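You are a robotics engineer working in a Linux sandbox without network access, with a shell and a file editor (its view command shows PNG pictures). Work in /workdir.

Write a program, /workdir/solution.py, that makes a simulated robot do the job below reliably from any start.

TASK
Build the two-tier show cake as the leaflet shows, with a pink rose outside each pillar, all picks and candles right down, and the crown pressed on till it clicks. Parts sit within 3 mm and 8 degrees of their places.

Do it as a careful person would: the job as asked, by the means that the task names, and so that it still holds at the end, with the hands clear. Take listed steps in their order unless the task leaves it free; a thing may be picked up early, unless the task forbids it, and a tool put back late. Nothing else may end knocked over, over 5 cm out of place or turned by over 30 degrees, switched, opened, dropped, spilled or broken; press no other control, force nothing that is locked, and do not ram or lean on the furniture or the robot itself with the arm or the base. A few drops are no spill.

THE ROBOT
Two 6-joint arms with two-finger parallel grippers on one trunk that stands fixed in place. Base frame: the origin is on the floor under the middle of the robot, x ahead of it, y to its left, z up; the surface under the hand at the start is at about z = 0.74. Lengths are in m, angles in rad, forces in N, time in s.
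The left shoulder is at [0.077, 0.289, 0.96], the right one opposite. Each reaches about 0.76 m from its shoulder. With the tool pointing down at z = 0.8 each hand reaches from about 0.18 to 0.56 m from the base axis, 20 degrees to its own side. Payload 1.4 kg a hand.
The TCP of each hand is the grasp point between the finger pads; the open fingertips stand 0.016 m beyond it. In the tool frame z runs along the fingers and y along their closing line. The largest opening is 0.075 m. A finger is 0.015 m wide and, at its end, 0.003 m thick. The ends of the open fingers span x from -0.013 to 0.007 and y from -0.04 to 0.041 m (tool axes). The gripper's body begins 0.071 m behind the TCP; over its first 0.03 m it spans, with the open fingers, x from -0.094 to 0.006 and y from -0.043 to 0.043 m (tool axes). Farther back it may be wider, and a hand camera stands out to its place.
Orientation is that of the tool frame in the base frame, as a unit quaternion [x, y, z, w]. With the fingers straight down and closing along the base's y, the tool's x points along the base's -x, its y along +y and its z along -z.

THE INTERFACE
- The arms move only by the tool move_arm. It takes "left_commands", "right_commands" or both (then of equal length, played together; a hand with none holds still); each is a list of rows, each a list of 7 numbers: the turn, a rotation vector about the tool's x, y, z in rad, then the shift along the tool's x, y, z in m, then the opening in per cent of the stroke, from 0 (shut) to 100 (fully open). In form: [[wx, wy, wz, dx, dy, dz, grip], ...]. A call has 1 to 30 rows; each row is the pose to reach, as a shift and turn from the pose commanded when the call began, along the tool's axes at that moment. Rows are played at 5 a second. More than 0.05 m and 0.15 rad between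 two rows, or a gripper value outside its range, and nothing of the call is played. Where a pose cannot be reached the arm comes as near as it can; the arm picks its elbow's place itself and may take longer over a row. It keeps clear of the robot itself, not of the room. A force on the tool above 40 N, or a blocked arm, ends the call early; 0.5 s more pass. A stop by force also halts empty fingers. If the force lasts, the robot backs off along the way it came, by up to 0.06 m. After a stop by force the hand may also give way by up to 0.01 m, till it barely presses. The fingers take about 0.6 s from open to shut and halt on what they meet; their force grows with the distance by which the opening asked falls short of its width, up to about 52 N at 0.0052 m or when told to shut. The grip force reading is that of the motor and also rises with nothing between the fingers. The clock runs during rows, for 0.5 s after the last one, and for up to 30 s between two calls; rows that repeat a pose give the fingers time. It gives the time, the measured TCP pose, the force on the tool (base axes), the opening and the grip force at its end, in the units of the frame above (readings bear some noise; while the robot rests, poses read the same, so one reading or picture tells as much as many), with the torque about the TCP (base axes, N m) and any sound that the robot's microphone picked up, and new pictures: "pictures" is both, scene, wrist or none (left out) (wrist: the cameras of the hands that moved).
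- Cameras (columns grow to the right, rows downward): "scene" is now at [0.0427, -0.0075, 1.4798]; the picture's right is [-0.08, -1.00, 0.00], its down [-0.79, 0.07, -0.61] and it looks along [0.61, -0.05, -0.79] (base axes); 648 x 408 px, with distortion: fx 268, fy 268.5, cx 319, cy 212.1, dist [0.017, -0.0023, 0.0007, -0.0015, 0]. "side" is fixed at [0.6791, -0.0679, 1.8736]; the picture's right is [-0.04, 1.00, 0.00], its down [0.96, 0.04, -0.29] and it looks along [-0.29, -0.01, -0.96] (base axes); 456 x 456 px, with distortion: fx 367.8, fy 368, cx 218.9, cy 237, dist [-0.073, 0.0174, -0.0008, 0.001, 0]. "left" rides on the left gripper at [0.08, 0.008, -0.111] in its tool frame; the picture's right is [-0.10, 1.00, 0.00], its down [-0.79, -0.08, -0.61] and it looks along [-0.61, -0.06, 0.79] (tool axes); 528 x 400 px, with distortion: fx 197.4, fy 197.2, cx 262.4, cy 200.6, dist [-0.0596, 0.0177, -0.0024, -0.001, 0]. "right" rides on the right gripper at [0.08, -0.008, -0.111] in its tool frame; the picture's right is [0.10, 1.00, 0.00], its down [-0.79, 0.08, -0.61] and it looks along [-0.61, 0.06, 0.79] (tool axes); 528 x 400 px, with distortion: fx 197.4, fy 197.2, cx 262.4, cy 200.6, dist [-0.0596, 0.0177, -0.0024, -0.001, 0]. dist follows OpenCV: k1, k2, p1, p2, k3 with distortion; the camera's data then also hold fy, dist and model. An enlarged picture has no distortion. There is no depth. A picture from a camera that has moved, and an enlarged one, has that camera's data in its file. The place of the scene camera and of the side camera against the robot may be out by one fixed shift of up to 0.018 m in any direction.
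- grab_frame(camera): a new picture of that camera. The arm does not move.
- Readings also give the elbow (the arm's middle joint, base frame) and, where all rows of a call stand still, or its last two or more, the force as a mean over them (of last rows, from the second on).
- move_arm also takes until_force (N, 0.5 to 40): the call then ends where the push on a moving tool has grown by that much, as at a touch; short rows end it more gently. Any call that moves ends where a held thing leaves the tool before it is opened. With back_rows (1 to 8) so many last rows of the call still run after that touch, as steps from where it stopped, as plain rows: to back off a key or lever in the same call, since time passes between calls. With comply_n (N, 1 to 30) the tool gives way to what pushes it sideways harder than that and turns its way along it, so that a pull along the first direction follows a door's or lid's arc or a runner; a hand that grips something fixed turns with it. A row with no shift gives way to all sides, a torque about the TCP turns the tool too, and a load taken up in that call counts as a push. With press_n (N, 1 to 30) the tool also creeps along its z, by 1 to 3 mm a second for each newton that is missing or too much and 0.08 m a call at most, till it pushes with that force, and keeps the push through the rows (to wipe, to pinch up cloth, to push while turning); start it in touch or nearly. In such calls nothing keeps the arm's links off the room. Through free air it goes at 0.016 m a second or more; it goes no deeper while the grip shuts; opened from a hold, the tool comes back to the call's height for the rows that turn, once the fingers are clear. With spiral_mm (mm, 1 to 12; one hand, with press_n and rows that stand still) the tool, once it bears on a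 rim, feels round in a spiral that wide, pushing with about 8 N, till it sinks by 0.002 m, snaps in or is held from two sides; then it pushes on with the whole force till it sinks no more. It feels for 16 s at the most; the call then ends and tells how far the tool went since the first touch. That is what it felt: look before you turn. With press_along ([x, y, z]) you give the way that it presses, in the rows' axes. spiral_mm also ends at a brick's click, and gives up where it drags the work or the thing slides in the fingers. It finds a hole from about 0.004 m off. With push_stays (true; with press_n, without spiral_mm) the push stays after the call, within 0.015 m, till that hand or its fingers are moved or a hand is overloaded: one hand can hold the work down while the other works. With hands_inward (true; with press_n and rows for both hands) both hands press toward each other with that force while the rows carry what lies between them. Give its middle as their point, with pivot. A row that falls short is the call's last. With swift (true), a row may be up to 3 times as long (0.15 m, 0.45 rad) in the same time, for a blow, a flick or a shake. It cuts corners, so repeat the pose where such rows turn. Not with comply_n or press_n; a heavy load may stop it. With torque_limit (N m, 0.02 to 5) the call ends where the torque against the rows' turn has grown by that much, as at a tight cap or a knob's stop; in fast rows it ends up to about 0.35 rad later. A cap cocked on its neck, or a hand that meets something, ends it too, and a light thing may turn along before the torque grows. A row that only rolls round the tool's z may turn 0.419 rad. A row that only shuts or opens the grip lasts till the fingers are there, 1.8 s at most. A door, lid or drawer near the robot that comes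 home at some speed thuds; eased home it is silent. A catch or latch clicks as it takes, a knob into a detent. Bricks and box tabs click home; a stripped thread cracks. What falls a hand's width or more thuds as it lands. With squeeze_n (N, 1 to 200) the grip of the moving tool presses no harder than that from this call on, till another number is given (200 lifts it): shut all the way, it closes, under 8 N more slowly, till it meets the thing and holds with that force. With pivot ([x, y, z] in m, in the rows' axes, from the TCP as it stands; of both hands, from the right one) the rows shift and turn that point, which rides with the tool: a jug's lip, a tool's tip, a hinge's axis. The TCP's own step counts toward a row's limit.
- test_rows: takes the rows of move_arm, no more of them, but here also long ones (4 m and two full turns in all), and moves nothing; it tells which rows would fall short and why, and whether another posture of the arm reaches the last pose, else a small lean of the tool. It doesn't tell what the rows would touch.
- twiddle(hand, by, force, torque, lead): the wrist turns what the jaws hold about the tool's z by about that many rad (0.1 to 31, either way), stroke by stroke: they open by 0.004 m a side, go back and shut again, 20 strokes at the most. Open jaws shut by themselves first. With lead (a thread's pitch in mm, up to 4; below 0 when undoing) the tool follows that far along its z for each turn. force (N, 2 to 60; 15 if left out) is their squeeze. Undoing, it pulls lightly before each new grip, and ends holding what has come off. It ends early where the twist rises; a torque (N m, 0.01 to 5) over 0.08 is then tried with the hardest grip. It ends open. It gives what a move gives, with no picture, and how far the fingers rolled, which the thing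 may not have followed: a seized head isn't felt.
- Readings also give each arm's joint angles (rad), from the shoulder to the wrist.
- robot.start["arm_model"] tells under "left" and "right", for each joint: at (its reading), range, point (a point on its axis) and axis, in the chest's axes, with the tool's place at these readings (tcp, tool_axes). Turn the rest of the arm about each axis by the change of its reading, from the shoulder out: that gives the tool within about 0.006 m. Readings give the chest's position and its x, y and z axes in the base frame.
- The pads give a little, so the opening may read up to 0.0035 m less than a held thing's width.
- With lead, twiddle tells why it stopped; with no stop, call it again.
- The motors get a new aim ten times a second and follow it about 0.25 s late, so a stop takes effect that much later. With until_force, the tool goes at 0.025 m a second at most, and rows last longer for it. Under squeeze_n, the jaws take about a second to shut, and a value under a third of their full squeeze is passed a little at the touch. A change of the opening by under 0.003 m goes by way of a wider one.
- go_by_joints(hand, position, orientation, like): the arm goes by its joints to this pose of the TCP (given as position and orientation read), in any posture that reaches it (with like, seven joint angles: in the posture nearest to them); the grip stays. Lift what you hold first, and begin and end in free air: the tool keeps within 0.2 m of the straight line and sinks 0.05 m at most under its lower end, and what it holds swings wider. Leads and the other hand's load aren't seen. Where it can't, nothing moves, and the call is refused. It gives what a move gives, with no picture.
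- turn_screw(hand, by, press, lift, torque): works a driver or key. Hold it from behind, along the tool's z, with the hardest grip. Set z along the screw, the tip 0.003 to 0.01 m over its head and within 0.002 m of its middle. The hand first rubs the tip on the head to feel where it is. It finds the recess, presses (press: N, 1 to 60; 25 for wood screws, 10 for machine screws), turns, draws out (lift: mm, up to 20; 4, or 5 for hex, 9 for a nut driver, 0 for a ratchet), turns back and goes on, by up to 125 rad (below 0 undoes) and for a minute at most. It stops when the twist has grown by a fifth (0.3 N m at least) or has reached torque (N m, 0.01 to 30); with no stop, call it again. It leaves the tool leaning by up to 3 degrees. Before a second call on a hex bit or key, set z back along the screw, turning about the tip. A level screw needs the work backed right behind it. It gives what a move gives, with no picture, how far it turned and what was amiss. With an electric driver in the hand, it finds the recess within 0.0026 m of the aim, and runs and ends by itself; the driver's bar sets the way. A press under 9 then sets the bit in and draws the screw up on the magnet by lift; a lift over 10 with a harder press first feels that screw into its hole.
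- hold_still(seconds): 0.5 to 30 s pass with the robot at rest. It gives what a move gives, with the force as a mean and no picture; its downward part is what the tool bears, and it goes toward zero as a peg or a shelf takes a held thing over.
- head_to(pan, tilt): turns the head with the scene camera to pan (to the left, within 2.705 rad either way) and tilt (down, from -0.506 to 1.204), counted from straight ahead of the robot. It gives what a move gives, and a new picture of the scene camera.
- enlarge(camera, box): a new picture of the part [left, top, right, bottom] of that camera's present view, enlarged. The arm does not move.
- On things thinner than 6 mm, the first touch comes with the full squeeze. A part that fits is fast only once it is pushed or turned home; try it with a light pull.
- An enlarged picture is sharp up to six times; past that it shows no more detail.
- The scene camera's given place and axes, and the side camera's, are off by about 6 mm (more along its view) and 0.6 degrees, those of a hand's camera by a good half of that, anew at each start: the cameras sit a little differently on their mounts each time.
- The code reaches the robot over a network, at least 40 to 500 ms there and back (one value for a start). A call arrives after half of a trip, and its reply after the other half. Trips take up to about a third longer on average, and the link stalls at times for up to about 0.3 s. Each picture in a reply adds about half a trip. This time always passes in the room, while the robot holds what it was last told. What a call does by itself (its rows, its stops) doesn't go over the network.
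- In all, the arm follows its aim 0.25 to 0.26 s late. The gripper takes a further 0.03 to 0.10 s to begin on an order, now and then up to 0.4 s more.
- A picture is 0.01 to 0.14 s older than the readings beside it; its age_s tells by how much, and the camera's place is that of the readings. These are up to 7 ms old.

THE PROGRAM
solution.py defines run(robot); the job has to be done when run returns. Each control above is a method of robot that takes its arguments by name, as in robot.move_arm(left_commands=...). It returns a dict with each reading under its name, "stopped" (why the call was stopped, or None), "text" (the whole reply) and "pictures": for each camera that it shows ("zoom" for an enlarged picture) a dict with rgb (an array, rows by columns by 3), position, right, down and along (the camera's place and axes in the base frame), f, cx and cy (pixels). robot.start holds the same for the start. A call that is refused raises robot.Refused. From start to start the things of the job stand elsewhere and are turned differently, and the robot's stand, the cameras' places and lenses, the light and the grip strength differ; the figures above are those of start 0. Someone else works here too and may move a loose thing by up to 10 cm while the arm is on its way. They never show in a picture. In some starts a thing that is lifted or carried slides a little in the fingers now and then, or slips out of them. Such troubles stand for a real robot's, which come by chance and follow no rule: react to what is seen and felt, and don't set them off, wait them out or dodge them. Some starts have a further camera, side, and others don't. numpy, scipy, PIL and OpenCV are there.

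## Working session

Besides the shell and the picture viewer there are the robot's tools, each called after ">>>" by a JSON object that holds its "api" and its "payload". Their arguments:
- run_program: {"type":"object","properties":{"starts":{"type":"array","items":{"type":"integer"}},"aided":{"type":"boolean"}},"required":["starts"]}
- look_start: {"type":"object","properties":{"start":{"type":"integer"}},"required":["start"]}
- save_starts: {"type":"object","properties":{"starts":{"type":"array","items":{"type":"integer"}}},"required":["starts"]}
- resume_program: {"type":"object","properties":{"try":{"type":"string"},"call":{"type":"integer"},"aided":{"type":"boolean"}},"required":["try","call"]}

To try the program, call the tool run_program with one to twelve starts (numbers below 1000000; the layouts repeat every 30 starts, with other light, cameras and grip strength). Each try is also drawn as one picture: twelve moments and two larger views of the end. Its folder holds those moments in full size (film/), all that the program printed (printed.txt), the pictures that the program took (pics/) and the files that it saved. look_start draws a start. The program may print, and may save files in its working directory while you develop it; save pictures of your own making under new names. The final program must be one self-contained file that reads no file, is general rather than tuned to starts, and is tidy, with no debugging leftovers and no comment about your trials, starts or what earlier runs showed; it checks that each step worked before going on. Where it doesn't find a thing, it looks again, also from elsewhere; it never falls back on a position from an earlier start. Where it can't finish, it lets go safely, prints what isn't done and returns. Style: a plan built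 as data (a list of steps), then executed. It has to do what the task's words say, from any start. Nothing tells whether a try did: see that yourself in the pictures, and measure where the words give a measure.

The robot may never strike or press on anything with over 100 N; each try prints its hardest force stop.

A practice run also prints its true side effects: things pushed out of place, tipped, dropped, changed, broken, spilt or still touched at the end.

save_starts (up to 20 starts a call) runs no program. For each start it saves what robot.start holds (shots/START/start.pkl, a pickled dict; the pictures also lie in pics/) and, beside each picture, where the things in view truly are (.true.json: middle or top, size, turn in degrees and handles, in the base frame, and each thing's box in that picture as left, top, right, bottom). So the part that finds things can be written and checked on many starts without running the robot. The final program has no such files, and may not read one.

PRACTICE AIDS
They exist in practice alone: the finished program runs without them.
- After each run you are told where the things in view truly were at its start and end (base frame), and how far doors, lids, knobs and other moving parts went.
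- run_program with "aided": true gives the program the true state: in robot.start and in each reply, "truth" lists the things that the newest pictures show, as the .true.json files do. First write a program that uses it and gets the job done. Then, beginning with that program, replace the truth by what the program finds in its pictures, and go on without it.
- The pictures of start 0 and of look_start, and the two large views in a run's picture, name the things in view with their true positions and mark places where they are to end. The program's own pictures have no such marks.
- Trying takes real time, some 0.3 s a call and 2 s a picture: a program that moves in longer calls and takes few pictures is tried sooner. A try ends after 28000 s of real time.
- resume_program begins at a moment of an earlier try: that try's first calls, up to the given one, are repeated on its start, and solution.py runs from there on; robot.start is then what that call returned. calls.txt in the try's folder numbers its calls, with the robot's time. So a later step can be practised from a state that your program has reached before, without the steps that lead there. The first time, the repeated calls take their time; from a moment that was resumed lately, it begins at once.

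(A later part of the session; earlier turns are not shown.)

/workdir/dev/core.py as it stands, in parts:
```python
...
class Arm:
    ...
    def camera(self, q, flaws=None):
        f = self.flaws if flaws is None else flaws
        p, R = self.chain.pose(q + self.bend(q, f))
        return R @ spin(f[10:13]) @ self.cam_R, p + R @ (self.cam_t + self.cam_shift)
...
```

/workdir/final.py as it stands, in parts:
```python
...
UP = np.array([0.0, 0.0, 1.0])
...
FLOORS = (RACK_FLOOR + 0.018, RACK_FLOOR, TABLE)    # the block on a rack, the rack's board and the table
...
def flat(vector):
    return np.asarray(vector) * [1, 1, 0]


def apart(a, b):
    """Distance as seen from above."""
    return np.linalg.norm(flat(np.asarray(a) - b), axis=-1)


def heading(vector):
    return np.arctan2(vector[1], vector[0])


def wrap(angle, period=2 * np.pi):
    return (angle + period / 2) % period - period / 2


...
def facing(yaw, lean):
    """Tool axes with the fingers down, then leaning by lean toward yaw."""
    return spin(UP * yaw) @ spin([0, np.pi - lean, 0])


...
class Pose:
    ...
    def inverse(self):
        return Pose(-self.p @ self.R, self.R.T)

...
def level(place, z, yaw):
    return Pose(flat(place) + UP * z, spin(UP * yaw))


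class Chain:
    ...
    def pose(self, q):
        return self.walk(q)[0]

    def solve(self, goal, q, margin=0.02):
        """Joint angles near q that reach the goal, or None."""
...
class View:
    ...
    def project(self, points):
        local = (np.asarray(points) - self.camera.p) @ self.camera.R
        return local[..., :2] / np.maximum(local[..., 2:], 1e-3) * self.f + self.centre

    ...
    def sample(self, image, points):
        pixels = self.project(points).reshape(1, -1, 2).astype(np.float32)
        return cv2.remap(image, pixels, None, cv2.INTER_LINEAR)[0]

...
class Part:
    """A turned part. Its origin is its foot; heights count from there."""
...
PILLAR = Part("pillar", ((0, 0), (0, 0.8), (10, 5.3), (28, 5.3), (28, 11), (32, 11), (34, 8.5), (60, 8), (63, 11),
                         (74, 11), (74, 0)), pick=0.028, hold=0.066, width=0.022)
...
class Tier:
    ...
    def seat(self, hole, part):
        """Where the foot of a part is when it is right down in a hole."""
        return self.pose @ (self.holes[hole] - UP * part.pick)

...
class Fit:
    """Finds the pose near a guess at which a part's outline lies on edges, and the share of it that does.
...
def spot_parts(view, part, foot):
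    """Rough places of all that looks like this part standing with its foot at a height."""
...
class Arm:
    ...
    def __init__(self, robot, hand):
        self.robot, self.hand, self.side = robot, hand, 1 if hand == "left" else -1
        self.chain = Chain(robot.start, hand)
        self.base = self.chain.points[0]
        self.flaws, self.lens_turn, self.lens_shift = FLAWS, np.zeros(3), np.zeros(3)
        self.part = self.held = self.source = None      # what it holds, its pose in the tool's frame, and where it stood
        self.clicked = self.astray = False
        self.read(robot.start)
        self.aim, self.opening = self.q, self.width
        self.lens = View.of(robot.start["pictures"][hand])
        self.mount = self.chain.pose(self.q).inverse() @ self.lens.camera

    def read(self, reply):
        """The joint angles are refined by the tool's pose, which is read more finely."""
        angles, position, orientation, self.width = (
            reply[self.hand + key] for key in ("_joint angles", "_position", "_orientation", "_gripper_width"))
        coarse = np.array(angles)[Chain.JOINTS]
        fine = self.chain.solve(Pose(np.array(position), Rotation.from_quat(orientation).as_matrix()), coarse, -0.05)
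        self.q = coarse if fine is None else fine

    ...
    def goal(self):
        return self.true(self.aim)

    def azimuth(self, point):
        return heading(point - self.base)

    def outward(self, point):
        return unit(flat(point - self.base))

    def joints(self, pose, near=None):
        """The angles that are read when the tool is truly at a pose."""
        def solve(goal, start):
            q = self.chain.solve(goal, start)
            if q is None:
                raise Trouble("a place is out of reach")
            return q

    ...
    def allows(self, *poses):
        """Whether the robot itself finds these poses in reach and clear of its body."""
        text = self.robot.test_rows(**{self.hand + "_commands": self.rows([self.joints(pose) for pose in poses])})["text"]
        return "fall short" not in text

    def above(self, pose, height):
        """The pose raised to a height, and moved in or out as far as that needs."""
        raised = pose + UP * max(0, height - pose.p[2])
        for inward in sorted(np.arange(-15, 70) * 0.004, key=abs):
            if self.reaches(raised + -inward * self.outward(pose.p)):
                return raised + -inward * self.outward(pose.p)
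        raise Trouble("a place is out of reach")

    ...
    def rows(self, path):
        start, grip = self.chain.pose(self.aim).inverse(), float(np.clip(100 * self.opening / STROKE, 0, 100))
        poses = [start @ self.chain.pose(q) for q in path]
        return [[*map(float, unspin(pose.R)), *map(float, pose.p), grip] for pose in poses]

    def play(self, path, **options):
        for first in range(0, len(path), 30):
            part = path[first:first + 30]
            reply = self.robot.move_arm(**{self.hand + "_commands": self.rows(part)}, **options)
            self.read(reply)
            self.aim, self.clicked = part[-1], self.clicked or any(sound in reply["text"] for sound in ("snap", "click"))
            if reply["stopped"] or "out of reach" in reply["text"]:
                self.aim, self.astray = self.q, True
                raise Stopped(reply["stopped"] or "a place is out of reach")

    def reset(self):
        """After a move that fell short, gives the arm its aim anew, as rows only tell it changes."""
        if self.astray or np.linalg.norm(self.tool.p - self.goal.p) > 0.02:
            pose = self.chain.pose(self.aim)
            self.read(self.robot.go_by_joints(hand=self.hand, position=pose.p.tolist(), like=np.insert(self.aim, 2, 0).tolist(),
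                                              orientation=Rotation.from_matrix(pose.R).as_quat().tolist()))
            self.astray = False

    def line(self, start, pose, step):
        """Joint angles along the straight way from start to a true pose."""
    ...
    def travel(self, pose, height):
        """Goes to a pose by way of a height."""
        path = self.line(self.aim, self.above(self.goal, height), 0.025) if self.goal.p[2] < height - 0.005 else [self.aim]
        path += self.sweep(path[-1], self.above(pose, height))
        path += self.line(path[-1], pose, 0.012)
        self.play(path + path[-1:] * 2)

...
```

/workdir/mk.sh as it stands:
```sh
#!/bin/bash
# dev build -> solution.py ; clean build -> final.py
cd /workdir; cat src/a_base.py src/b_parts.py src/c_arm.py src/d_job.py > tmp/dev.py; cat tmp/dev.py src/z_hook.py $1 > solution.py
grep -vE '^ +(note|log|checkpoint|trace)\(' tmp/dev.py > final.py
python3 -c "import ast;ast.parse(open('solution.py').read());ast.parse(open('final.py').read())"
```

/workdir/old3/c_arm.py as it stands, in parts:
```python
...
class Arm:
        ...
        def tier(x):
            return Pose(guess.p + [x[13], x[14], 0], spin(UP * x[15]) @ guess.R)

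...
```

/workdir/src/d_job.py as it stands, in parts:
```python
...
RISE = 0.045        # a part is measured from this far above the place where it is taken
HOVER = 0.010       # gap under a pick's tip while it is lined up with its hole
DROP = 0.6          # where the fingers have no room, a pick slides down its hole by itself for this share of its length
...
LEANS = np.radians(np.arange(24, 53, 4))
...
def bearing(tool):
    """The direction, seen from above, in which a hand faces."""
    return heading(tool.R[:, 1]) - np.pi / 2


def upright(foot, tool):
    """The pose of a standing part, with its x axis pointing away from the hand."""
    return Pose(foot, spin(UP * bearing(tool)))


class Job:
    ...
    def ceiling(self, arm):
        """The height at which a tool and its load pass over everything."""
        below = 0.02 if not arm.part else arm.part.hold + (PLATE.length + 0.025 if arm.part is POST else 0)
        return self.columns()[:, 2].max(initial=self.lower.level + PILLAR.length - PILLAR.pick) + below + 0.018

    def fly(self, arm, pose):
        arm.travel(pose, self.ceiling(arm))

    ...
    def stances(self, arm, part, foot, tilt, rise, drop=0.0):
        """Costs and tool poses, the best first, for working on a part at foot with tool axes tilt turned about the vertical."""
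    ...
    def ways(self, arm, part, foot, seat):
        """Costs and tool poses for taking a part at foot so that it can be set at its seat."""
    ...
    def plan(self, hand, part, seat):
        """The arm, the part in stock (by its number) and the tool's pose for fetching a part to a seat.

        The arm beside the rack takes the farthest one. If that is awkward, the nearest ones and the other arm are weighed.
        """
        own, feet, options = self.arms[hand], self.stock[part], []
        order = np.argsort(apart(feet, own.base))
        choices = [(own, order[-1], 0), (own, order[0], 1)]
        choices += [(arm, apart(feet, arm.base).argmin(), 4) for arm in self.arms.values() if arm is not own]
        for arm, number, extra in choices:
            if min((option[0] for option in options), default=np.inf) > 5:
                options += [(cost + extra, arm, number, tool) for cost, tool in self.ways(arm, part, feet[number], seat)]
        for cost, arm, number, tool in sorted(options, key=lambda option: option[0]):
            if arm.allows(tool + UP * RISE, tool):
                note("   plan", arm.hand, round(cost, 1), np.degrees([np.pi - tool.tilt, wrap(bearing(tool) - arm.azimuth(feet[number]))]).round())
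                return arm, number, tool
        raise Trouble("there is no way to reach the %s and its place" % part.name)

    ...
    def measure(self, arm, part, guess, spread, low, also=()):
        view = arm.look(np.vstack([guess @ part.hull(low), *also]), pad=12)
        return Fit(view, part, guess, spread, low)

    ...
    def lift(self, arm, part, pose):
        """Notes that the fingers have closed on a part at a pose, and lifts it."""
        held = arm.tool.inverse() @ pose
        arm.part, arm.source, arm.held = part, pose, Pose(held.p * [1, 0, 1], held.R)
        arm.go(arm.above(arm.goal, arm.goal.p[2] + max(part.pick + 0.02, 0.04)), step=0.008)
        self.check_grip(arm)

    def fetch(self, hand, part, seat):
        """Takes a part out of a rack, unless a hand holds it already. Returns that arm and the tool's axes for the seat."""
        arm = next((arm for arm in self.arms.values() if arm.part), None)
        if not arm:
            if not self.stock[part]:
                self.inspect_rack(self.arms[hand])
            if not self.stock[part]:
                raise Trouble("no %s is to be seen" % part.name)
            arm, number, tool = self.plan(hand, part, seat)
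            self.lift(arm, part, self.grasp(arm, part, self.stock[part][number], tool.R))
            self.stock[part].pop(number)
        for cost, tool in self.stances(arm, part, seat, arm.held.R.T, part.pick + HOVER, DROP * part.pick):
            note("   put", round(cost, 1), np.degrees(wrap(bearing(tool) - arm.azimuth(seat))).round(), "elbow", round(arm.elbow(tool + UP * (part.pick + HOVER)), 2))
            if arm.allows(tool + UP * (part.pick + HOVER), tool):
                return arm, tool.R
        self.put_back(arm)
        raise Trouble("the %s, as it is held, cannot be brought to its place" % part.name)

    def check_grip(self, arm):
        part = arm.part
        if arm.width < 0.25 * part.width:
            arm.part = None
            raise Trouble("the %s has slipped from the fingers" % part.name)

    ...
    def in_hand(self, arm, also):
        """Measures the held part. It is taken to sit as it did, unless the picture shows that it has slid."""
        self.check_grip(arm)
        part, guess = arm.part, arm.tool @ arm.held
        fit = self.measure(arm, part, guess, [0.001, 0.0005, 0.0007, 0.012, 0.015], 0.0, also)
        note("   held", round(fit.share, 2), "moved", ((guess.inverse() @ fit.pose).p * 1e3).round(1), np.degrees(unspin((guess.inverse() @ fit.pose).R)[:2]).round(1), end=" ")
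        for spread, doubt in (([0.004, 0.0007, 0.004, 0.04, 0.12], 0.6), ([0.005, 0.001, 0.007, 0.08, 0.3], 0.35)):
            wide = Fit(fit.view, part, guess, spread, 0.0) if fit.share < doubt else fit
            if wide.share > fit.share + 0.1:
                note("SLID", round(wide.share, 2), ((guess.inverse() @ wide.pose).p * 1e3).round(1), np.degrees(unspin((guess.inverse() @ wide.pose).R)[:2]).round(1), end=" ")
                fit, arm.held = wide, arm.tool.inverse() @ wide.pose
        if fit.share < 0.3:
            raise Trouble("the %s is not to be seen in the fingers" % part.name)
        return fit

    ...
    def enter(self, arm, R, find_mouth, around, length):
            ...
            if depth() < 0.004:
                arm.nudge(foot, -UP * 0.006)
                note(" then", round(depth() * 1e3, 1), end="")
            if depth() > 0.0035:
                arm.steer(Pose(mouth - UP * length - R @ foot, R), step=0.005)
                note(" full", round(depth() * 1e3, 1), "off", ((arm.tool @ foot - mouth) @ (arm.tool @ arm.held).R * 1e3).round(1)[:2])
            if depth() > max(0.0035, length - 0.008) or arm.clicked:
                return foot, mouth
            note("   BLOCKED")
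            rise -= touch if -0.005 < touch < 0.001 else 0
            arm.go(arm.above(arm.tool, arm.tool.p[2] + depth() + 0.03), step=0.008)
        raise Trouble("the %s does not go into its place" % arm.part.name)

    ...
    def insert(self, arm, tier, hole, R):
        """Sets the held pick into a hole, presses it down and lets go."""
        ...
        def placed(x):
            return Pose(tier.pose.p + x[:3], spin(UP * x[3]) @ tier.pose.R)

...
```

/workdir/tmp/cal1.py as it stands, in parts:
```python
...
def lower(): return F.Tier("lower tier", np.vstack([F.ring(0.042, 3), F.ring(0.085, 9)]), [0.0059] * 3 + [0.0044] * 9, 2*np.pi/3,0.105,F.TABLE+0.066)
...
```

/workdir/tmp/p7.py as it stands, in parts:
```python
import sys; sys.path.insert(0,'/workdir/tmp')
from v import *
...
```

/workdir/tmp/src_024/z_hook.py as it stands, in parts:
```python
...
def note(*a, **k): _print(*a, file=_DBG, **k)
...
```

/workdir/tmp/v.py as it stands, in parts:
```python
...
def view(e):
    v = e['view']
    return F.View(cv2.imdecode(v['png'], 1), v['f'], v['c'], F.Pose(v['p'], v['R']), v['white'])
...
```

```bash
cd /workdir; grep -B12 -A8 SLID runs/029_start55/dbg.txt | cut -c1-170; echo; grep -B12 -A6 "SLID 0.59" runs/033_start64/dbg.txt | cut -c1-170; for s in 029_start55 033_start64; do grep -A1 "room" runs/$s/dbg.txt | grep held | cut -c1-70; echo; done
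```

```text
   seated False 0.66 [ 0.6 -0.3  0.8] 1.8
   seated True 0.75 [ 1.5 -1.3  0.4] 0.3
pillar 2 t 193.8 116
   plan left 0.3 [ 28. -20.]
   above 0.91 [0.544  0.3235 0.7473] [ 0.3 -1.8 -0.7]
   at 0.9 [-0.1  0.2  0.3] z 747.7 err [ -0.5  -0.9 -21.1]
   at 0.84 [ 0.9 -0.9 -0. ] z 747.6 err [ 0.4 -0.3  0.6]
   width 0.0206
   put 0.0 0.0 elbow 1.02
   tier [2, 3, 5, 6, 7, 8, 9, 10, 11] 10 [ 0.1  0.8 -0.5] 0.9 0.8059
   tier [2, 3, 5, 6, 7, 8, 9, 10, 11] 10 [0.3 0.2 0. ] 0.9 0.8059
   room 23.6 drop 0.0
   held 0.29 moved [-1.7  1.1 -1.1] [0.6 0.3] SLID 0.54 [ 4.7  0.8 -7.5] [ 1.  -4.9] * tilt 4.8 err [-2.7  0.5 -1.5]
   held 0.56 moved [ 0.1  0.1 -0. ] [ 0.1 -0. ] * tilt 0.5 err [-1.1 -1.3 -8.4]
   held 0.53 moved [-0.  0. -0.] [ 0. -0.] * tilt 0.2 err [-0.9 -1.2 -4. ]
   held 0.6 moved [-0.1  0.   0. ] [0.  0.1] - tilt 0.4 err [ 1.9  1.3 -2.5]
   held 0.55 moved [-0.  0. -0.] [0.  0.1] - tilt 0.4 err [-0.1  0.8 -2.8]
   depth 5.5 [0.1 0.3] full 28.1 off [1.1 0.9]
   seated False 0.72 [0.4 0.2 0.1] 0.2
   seated True 0.81 [0.4 0.3 0. ] 0.2
== set the pink roses 147 233.5

   seated False 0.64 [ 0.1  0.  -0.3] 0.5
   seated True 0.79 [-2.8 -0.3 -0.4] 1.4
candle 0 t 887.5 534
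   plan right 3.0 [36.  0.]
   above 0.88 [ 0.4461 -0.3115  0.7495] [-0.6 -0.6  1.5]
   at 0.9 [0.2 0.6 0. ] z 749.5 err [  0.7   0.1 -19.2]
   at 0.9 [ 0.1 -0.  -0.1] z 749.4 err [0.2 0.6 0.4]
   width 0.0105
   put 1.3 -20.0 elbow 0.72
   tier [0, 1, 2, 3, 4] 5 [ 2.5 -3.6 -0. ] 1.0 0.8985
   tier [0, 1, 2, 3, 4] 5 [ 0.3 -0.3 -0.1] 1.0 0.8984
   room 4.3 drop 0.0
   held 0.46 moved [-0.7  0.5 -1.4] [-0.4  0.2] SLID 0.59 [ 2.1  0.7 -3. ] [-0.4 -0.2] - tilt 0.8 err [-1.6  0.7  1.1]
   held 0.57 moved [ 0.2 -0.1  0. ] [-0.1 -0.1] * tilt 0.8 err [-1.1  0.5 -3.3]
   held 0.58 moved [ 0.3 -0.   0. ] [-0.1 -0.2] * tilt 0.2 err [ 0.6 -1.4 -6. ]
   held 0.58 moved [ 0.3 -0.1 -0. ] [-0.1 -0.2] * tilt 0.4 err [ 0.4 -0.6 -7.6]
   depth 4.9 [0.1 0.1] full 18.4 off [1.9 1.3]
   seated False 0.67 [-0.1 -0.  -0.1] 0.5
   seated True 0.72 [-0.8 -0.2 -0.2] 0.4
   held 0.53 moved [ 0.3  0.4 -0.1] [ 0.9 -0.4] * tilt 0.8 err [-1.   
   held 0.49 moved [1.8 1.5 0.2] [ 1.2 -0.6] * tilt 1.4 err [-0.7 -2.3
   held 0.29 moved [-1.7  1.1 -1.1] [0.6 0.3] SLID 0.54 [ 4.7  0.8 -7.
   held 0.68 moved [-0.7 -0.3 -0.5] [-0.   0.7] * tilt 0.7 err [ -0.7 
   held 0.75 moved [-0.1 -0.1 -0. ] [0.2 0.3] * tilt 0.4 err [ 1.7 -1.
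   held 0.68 moved [-1.3 -0.1 -0.2] [0.2 0.7] * tilt 0.8 err [ 0.2  0.
   held 0.64 moved [ 0.9 -0.7 -0.3] [-0.1 -0.1] * tilt 0.3 err [  0.2 
   held 0.71 moved [-1.3 -0.1 -0.4] [-0.1  0.8] * tilt 0.7 err [  0.5 
   held 0.73 moved [-0.  -0.2 -0.2] [-0.2  0.1] * tilt 0.1 err [ 1.2  
   held 0.72 moved [ 0.3 -0.6 -0.1] [-0.4  0.1] * tilt 0.3 err [ 0.9  
   held 0.7 moved [-0.8 -0.4 -0.1] [-0.2  0.6] * tilt 0.5 err [  1.   
   held 0.69 moved [-1.  -0.4  0. ] [-0.1  0.7] * tilt 0.7 err [  1.  
   held 0.65 moved [ 0.9 -0.5 -2.1] [ 0.  -0.4] * tilt 0.7 err [-1.3 -
   held 0.62 moved [ 0.4  0.3 -0.1] [-0.4 -0. ] * tilt 0.9 err [-0.5  
   held 0.6 moved [0.9 0.4 0.1] [-0.1 -0. ] - tilt 0.4 err [-1.  -0.9 
   held 0.57 moved [1.1 0.5 0.3] [ 0.3 -0. ] - tilt 1.0 err [ 0.2 -0.4
   held 0.55 moved [0.5 0.4 0.1] [0.2 0.1] * tilt 0.6 err [-0.6 -1.1 -
   held 0.57 moved [ 0.3  0.5 -0.1] [0.3 0. ] * tilt 0.4 err [ -0.2  -

   held 0.53 moved [0.3 0.1 0.4] [ 0.6 -0. ] * tilt 0.7 err [ -1.5  -0
   held 0.67 moved [ 0.1 -0.3  0.2] [0.2 0.1] * tilt 0.2 err [ 0.3  0.
   held 0.56 moved [-0.2  0.4  0.4] [0.4 0.1] * tilt 0.5 err [ -0.3   
   held 0.64 moved [-0.5 -0.4 -0.1] [0.  0.5] * tilt 0.7 err [ 0.6  1.
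   held 0.77 moved [-0.8  0.4 -0.1] [0.5 0.8] * tilt 0.4 err [ -0.   -
   held 0.6 moved [-0.7  0.2 -0.2] [0.4 0.4] * tilt 0.8 err [ 1.1  0.2
   held 0.54 moved [-2.5 -0.4 -0.5] [-0.1  1.3] SLID 0.64 [-5.4 -0.1  
   held 0.78 moved [-1.  -0.1 -0.1] [-0.1  0.7] * tilt 0.9 err [ 3.1  
   held 0.79 moved [-0.7 -0.4  0.2] [-0.2  0.5] * tilt 0.4 err [ -2.5 
   held 0.73 moved [-0.  -0.3 -0.1] [-0.1  0.3] * tilt 0.4 err [-0.   
   held 0.7 moved [-0.7 -0.1  0.1] [-0.2  0.6] * tilt 0.6 err [  0.2  
   held 0.7 moved [-0.8  0.6 -0.1] [0.5 0.6] * tilt 0.8 err [ 0.8  0.1
   held 0.58 moved [ 0.9  0.4 -0.3] [-0.1 -0.4] * tilt 0.2 err [-0.8 -
   held 0.46 moved [-0.7  0.5 -1.4] [-0.4  0.2] SLID 0.59 [ 2.1  0.7 -
   held 0.51 moved [ 0.5  0.3 -0.2] [-0.3 -0.1] - tilt 0.4 err [-0.4 -
   held 0.56 moved [ 0.5  0.4 -0.6] [-0.  -0.2] * tilt 0.3 err [ -0.2 
   held 0.53 moved [0.2 0.3 0.1] [-0.2 -0. ] * tilt 0.5 err [ 0.6 -0.3
   held 0.53 moved [ 0.4  0.5 -0. ] [ 0.1 -0.2] * tilt 0.4 err [ -1.  
```

```bash
cd /workdir; python3 - <<'E'
def sub(p, pairs):
    s=open(p).read()
    for old,new in pairs:
        assert s.count(old)==1,(old,s.count(old))
        s=s.replace(old,new)
    open(p,'w').write(s)
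sub('src/c_arm.py',[
('''        self.part = self.held = self.source = None      # what it holds, its pose in the tool's frame, and where it stood
        self.clicked = self.astray = False
''','''        self.part = self.held = self.source = None      # what it holds, its pose in the tool's frame, where it stood
        self.clicked = self.bumped = self.astray = False
'''),
('''        text = self.robot.test_rows(**{self.hand + "_commands": self.rows([self.joints(pose) for pose in poses])})["text"]
        return "fall short" not in text
''','''        rows = self.rows([self.joints(pose) for pose in poses])
        return "fall short" not in self.robot.test_rows(**{self.hand + "_commands": rows})["text"]
'''),
('''            part = path[first:first + 30]
            reply = self.robot.move_arm(**{self.hand + "_commands": self.rows(part)}, **options)
            self.read(reply)
            self.aim, self.clicked = part[-1], self.clicked or any(sound in reply["text"] for sound in ("snap", "click"))
''','''            piece = path[first:first + 30]
            reply = self.robot.move_arm(**{self.hand + "_commands": self.rows(piece)}, **options)
            self.read(reply)
            self.aim = piece[-1]
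            self.clicked = self.clicked or any(sound in reply["text"] for sound in ("snap", "click"))
'''),
('''            self.read(self.robot.go_by_joints(hand=self.hand, position=pose.p.tolist(), like=np.insert(self.aim, 2, 0).tolist(),
                                              orientation=Rotation.from_matrix(pose.R).as_quat().tolist()))
''','''            self.read(self.robot.go_by_joints(hand=self.hand, position=pose.p.tolist(),
                                              orientation=Rotation.from_matrix(pose.R).as_quat().tolist(),
                                              like=np.insert(self.aim, 2, 0).tolist()))
'''),
('''        path = self.line(self.aim, self.above(self.goal, height), 0.025) if self.goal.p[2] < height - 0.005 else [self.aim]
''','''        low = self.goal.p[2] < height - 0.005
        path = self.line(self.aim, self.above(self.goal, height), 0.025) if low else [self.aim]
'''),
])
sub('src/d_job.py',[
('''        for spread, doubt in (([0.004, 0.0007, 0.004, 0.04, 0.12], 0.6), ([0.005, 0.001, 0.007, 0.08, 0.3], 0.35)):
''','''        for spread, doubt in (([0.004, 0.0007, 0.004, 0.04, 0.12], 0.6 if arm.bumped else 0.5),
                              ([0.005, 0.001, 0.007, 0.08, 0.3], 0.35)):
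'''),
('''        arm.part, arm.source, arm.held = part, pose, Pose(held.p * [1, 0, 1], held.R)
''','''        arm.part, arm.source, arm.held, arm.bumped = part, pose, Pose(held.p * [1, 0, 1], held.R), False
'''),
('''            note("   BLOCKED")
''','''            note("   BLOCKED")
            arm.bumped = True
'''),
('''        for cost, tool in self.stances(arm, part, seat, arm.held.R.T, part.pick + HOVER, DROP * part.pick):
            note("   put", round(cost, 1),''','''        for _, tool in self.stances(arm, part, seat, arm.held.R.T, part.pick + HOVER, DROP * part.pick):
            note("   put", round(_, 1),'''),
('''        for cost, arm, number, tool in sorted(options, key=lambda option: option[0]):
            if arm.allows(tool + UP * RISE, tool):
                note("   plan", arm.hand, round(cost, 1),''','''        for _, arm, number, tool in sorted(options, key=lambda option: option[0]):
            if arm.allows(tool + UP * RISE, tool):
                note("   plan", arm.hand, round(_, 1),'''),
('''        part = arm.part
        if arm.width < 0.25 * part.width:
''','''        """Notices if the fingers have shut on nothing."""
        part = arm.part
        if arm.width < 0.25 * part.width:
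'''),
])
E
./mk.sh; awk 'length>120{print FILENAME":"FNR": "$0}' final.py; python3 -m pyflakes final.py 2>&1 | head
```

```text
final.py:283: CANDLE = Part("candle", ((0, 0), (0, 0.9), (6.6, 3), (17.6, 3), (17.6, 5), (20.5, 5.2), (20.5, 8), (24.3, 8), (24.3, 5.6),
final.py:285: CROWN = Part("crown", ((0.7, 0), (0.7, 13.9), (1.2, 14.8), (2.2, 15.1), (3.1, 14.7), (3.5, 13.5), (8.3, 13.5), (12.4, 14.1),
final.py:801:         fit = least_squares(lambda shift: (replace(view, camera=self.eye + shift).project(tips) - sorted(found)).ravel(),
final.py:1023:         shift = np.linalg.solve([*ways, UP], [*((pose.p - head.p) @ way for way, (_, _, pose, head) in zip(ways, results)), 0])
final.py:1041:             fits = [Fit(view, part, level(foot, floor, heading(foot - view.camera.p)), [0.005, 0.004, 0.0005, 0.01, 0.01], part.pick)
final.py:1092:         """Costs and tool poses, the best first, for working on a part at foot with tool axes tilt turned about the vertical."""
final.py:1120:         The arm beside the rack takes the farthest one. If that is awkward, the nearest ones and the other arm are weighed.
final.py:1128:                 options += [(cost + extra, arm, number, tool) for cost, tool in self.ways(arm, part, feet[number], seat)]
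final.py:1173:         """Takes a part out of a rack, unless a hand holds it already. Returns that arm and the tool's axes for the seat."""
final.py:1308:         fit = self.measure(arm, part, upright(seat, arm.tool), [0.0007, 0.0015, 0.002 + leeway / 2, 0.02, 0.02], part.pick)
final.py:1378:         options = [(cost + lean, tool) for lean in LEANS for cost, tool in self.stances(arm, PILLAR, seat, facing(0, lean), RISE)]
final.py:1428:         yaw = arm.azimuth(post) + wrap(arm.azimuth(seat) - self.lower.pose.yaw + pose.yaw - arm.azimuth(post), np.pi / 3)
final.py:1470:             gaps = [view.project(placed(x) @ (tier.holes[k] - UP * PILLAR.pick + marks)) - view.project(fits[k].pose @ marks)
final.py:1502:         onto = min(turns, key=lambda onto: abs(wrap(bearing(lower.pose @ onto @ arm.held.inverse()) - arm.azimuth(lower.pose.p))))
final.py:1504:         aside = min((flat(tool.R[:, 1]) * way * 0.135 for way in (-1, 1)), key=lambda shift: apart(tool.p + shift, arm.base))
final.py:1560:         self.fly(arm, arm.above(Pose(tier.pose.p - 0.06 * arm.outward(tier.pose.p), facing(arm.azimuth(tier.pose.p), LEANS[1])),
final.py:1584:         """Clears the view and looks for the tiers afresh. A part that has failed twice is put back, to be taken anew."""
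python3.13: No module named pyflakes
```

```bash
cd /workdir; cat > tmp/sub.py <<'E'
def sub(p, pairs):
    s=open(p).read()
    for old,new in pairs:
        assert s.count(old)==1,(old,s.count(old))
        s=s.replace(old,new)
    open(p,'w').write(s)
E
python3 - <<'E'
import sys; sys.path.insert(0,'/workdir/tmp')
from sub import sub
sub('src/b_parts.py',[
('''CANDLE = Part("candle", ((0, 0), (0, 0.9), (6.6, 3), (17.6, 3), (17.6, 5), (20.5, 5.2), (20.5, 8), (24.3, 8), (24.3, 5.6),
                         (58, 5.6), (61, 1.7), (61, 0)), colour="blue", pick=0.018, hold=0.048, width=0.011)
CROWN = Part("crown", ((0.7, 0), (0.7, 13.9), (1.2, 14.8), (2.2, 15.1), (3.1, 14.7), (3.5, 13.5), (8.3, 13.5), (12.4, 14.1),
                       (16.6, 14.8), (21.6, 11.8), (23.4, 10), (23.8, 0)), colour="red", hold=0.017, width=0.028,
             squeeze=200, floors=FLOORS, jags=((16.6, 15.5), (29, 17.6)))
''','''CANDLE = Part("candle", ((0, 0), (0, 0.9), (6.6, 3), (17.6, 3), (17.6, 5), (20.5, 5.2), (20.5, 8), (24.3, 8),
                         (24.3, 5.6), (58, 5.6), (61, 1.7), (61, 0)),
              colour="blue", pick=0.018, hold=0.048, width=0.011)
CROWN = Part("crown", ((0.7, 0), (0.7, 13.9), (1.2, 14.8), (2.2, 15.1), (3.1, 14.7), (3.5, 13.5), (8.3, 13.5),
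                       (12.4, 14.1), (16.6, 14.8), (21.6, 11.8), (23.4, 10), (23.8, 0)),
             colour="red", hold=0.017, width=0.028, squeeze=200, floors=FLOORS, jags=((16.6, 15.5), (29, 17.6)))
'''),
])
sub('src/c_arm.py',[
('''        fit = least_squares(lambda shift: (replace(view, camera=self.eye + shift).project(tips) - sorted(found)).ravel(),
                            np.zeros(3))
''','''        found.sort()
        fit = least_squares(lambda shift: (replace(view, camera=self.eye + shift).project(tips) - found).ravel(),
                            np.zeros(3))
'''),
])
sub('src/d_job.py',[
('''        shift = np.linalg.solve([*ways, UP], [*((pose.p - head.p) @ way for way, (_, _, pose, head) in zip(ways, results)), 0])
''','''        gaps = [(pose.p - head.p) @ way for way, (_, _, pose, head) in zip(ways, results)]
        shift = np.linalg.solve([*ways, UP], [*gaps, 0])
'''),
('''            fits = [Fit(view, part, level(foot, floor, heading(foot - view.camera.p)), [0.005, 0.004, 0.0005, 0.01, 0.01], part.pick)
                    for foot in spot_parts(view, part, floor)
                    if count and new(foot) and (not part.pick or view.sample(wood, foot + around).mean() > 0.25)]
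''','''            guesses = [level(foot, floor, heading(foot - view.camera.p)) for foot in spot_parts(view, part, floor)
                       if count and new(foot) and (not part.pick or view.sample(wood, foot + around).mean() > 0.25)]
            fits = [Fit(view, part, guess, [0.005, 0.004, 0.0005, 0.01, 0.01], part.pick) for guess in guesses]
'''),
('''        """Costs and tool poses, the best first, for working on a part at foot with tool axes tilt turned about the vertical."""
''','''        """Costs and tool poses for working on a part at foot, the best first: the axes tilt, turned about the vertical."""
'''.replace('Costs and tool poses for working on a part at foot, the best first: the axes tilt, turned about the vertical.','Costs and tool poses for a part at foot, the best first. Each has the axes tilt, turned about z.')),
('''        The arm beside the rack takes the farthest one. If that is awkward, the nearest ones and the other arm are weighed.
''','''        The arm beside the rack takes the farthest one. If that is awkward, the nearest and the other arm are weighed.
'''),
('''                options += [(cost + extra, arm, number, tool) for cost, tool in self.ways(arm, part, feet[number], seat)]
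''','''                ways = self.ways(arm, part, feet[number], seat)
                options += [(cost + extra, arm, number, tool) for cost, tool in ways]
'''),
('''        """Takes a part out of a rack, unless a hand holds it already. Returns that arm and the tool's axes for the seat."""
''','''        """Takes a part from a rack, unless a hand holds it already. Returns that arm and its axes for the seat."""
'''),
('''        fit = self.measure(arm, part, upright(seat, arm.tool), [0.0007, 0.0015, 0.002 + leeway / 2, 0.02, 0.02], part.pick)
''','''        spread = [0.0007, 0.0015, 0.002 + leeway / 2, 0.02, 0.02]
        fit = self.measure(arm, part, upright(seat, arm.tool), spread, part.pick)
'''),
('''        options = [(cost + lean, tool) for lean in LEANS for cost, tool in self.stances(arm, PILLAR, seat, facing(0, lean), RISE)]
''','''        options = [(cost + lean, tool) for lean in LEANS
                   for cost, tool in self.stances(arm, PILLAR, seat, facing(0, lean), RISE)]
'''),
('''        yaw = arm.azimuth(post) + wrap(arm.azimuth(seat) - self.lower.pose.yaw + pose.yaw - arm.azimuth(post), np.pi / 3)
''','''        aligned = arm.azimuth(seat) - self.lower.pose.yaw + pose.yaw
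        yaw = arm.azimuth(post) + wrap(aligned - arm.azimuth(post), upper.period)
'''),
('''            gaps = [view.project(placed(x) @ (tier.holes[k] - UP * PILLAR.pick + marks)) - view.project(fits[k].pose @ marks)
                    for k in good]
''','''            gaps = [view.project(placed(x) @ (tier.holes[k] - UP * PILLAR.pick + marks))
                    - view.project(fits[k].pose @ marks) for k in good]
'''),
('''        onto = min(turns, key=lambda onto: abs(wrap(bearing(lower.pose @ onto @ arm.held.inverse()) - arm.azimuth(lower.pose.p))))
''','''        easy = arm.azimuth(lower.pose.p)
        onto = min(turns, key=lambda onto: abs(wrap(bearing(lower.pose @ onto @ arm.held.inverse()) - easy)))
'''),
('''        aside = min((flat(tool.R[:, 1]) * way * 0.135 for way in (-1, 1)), key=lambda shift: apart(tool.p + shift, arm.base))
        self.fly(arm, arm.above(tool + aside, tool.p[2] + 0.055))
''','''        sides = [tool + flat(tool.R[:, 1]) * way for way in (-0.135, 0.135)]
        self.fly(arm, arm.above(min(sides, key=lambda side: apart(side.p, arm.base)), tool.p[2] + 0.055))
'''),
('''        self.fly(arm, arm.above(Pose(tier.pose.p - 0.06 * arm.outward(tier.pose.p), facing(arm.azimuth(tier.pose.p), LEANS[1])),
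                                self.ceiling(arm)))
''','''        tool = Pose(tier.pose.p - 0.06 * arm.outward(tier.pose.p), facing(arm.azimuth(tier.pose.p), LEANS[1]))
        self.fly(arm, arm.above(tool, self.ceiling(arm)))
'''),
('''        """Clears the view and looks for the tiers afresh. A part that has failed twice is put back, to be taken anew."""
''','''        """Clears the view and looks for the tiers afresh. A part that failed twice is put back, to be taken anew."""
'''),
])
E
./mk.sh; awk 'length>120{print FILENAME":"FNR": "$0}' final.py; cp final.py solution.py; grep -nE "note|open\(|pickle|truth" solution.py; wc solution.py
```

```text
 1649 10120 82346 solution.py
```

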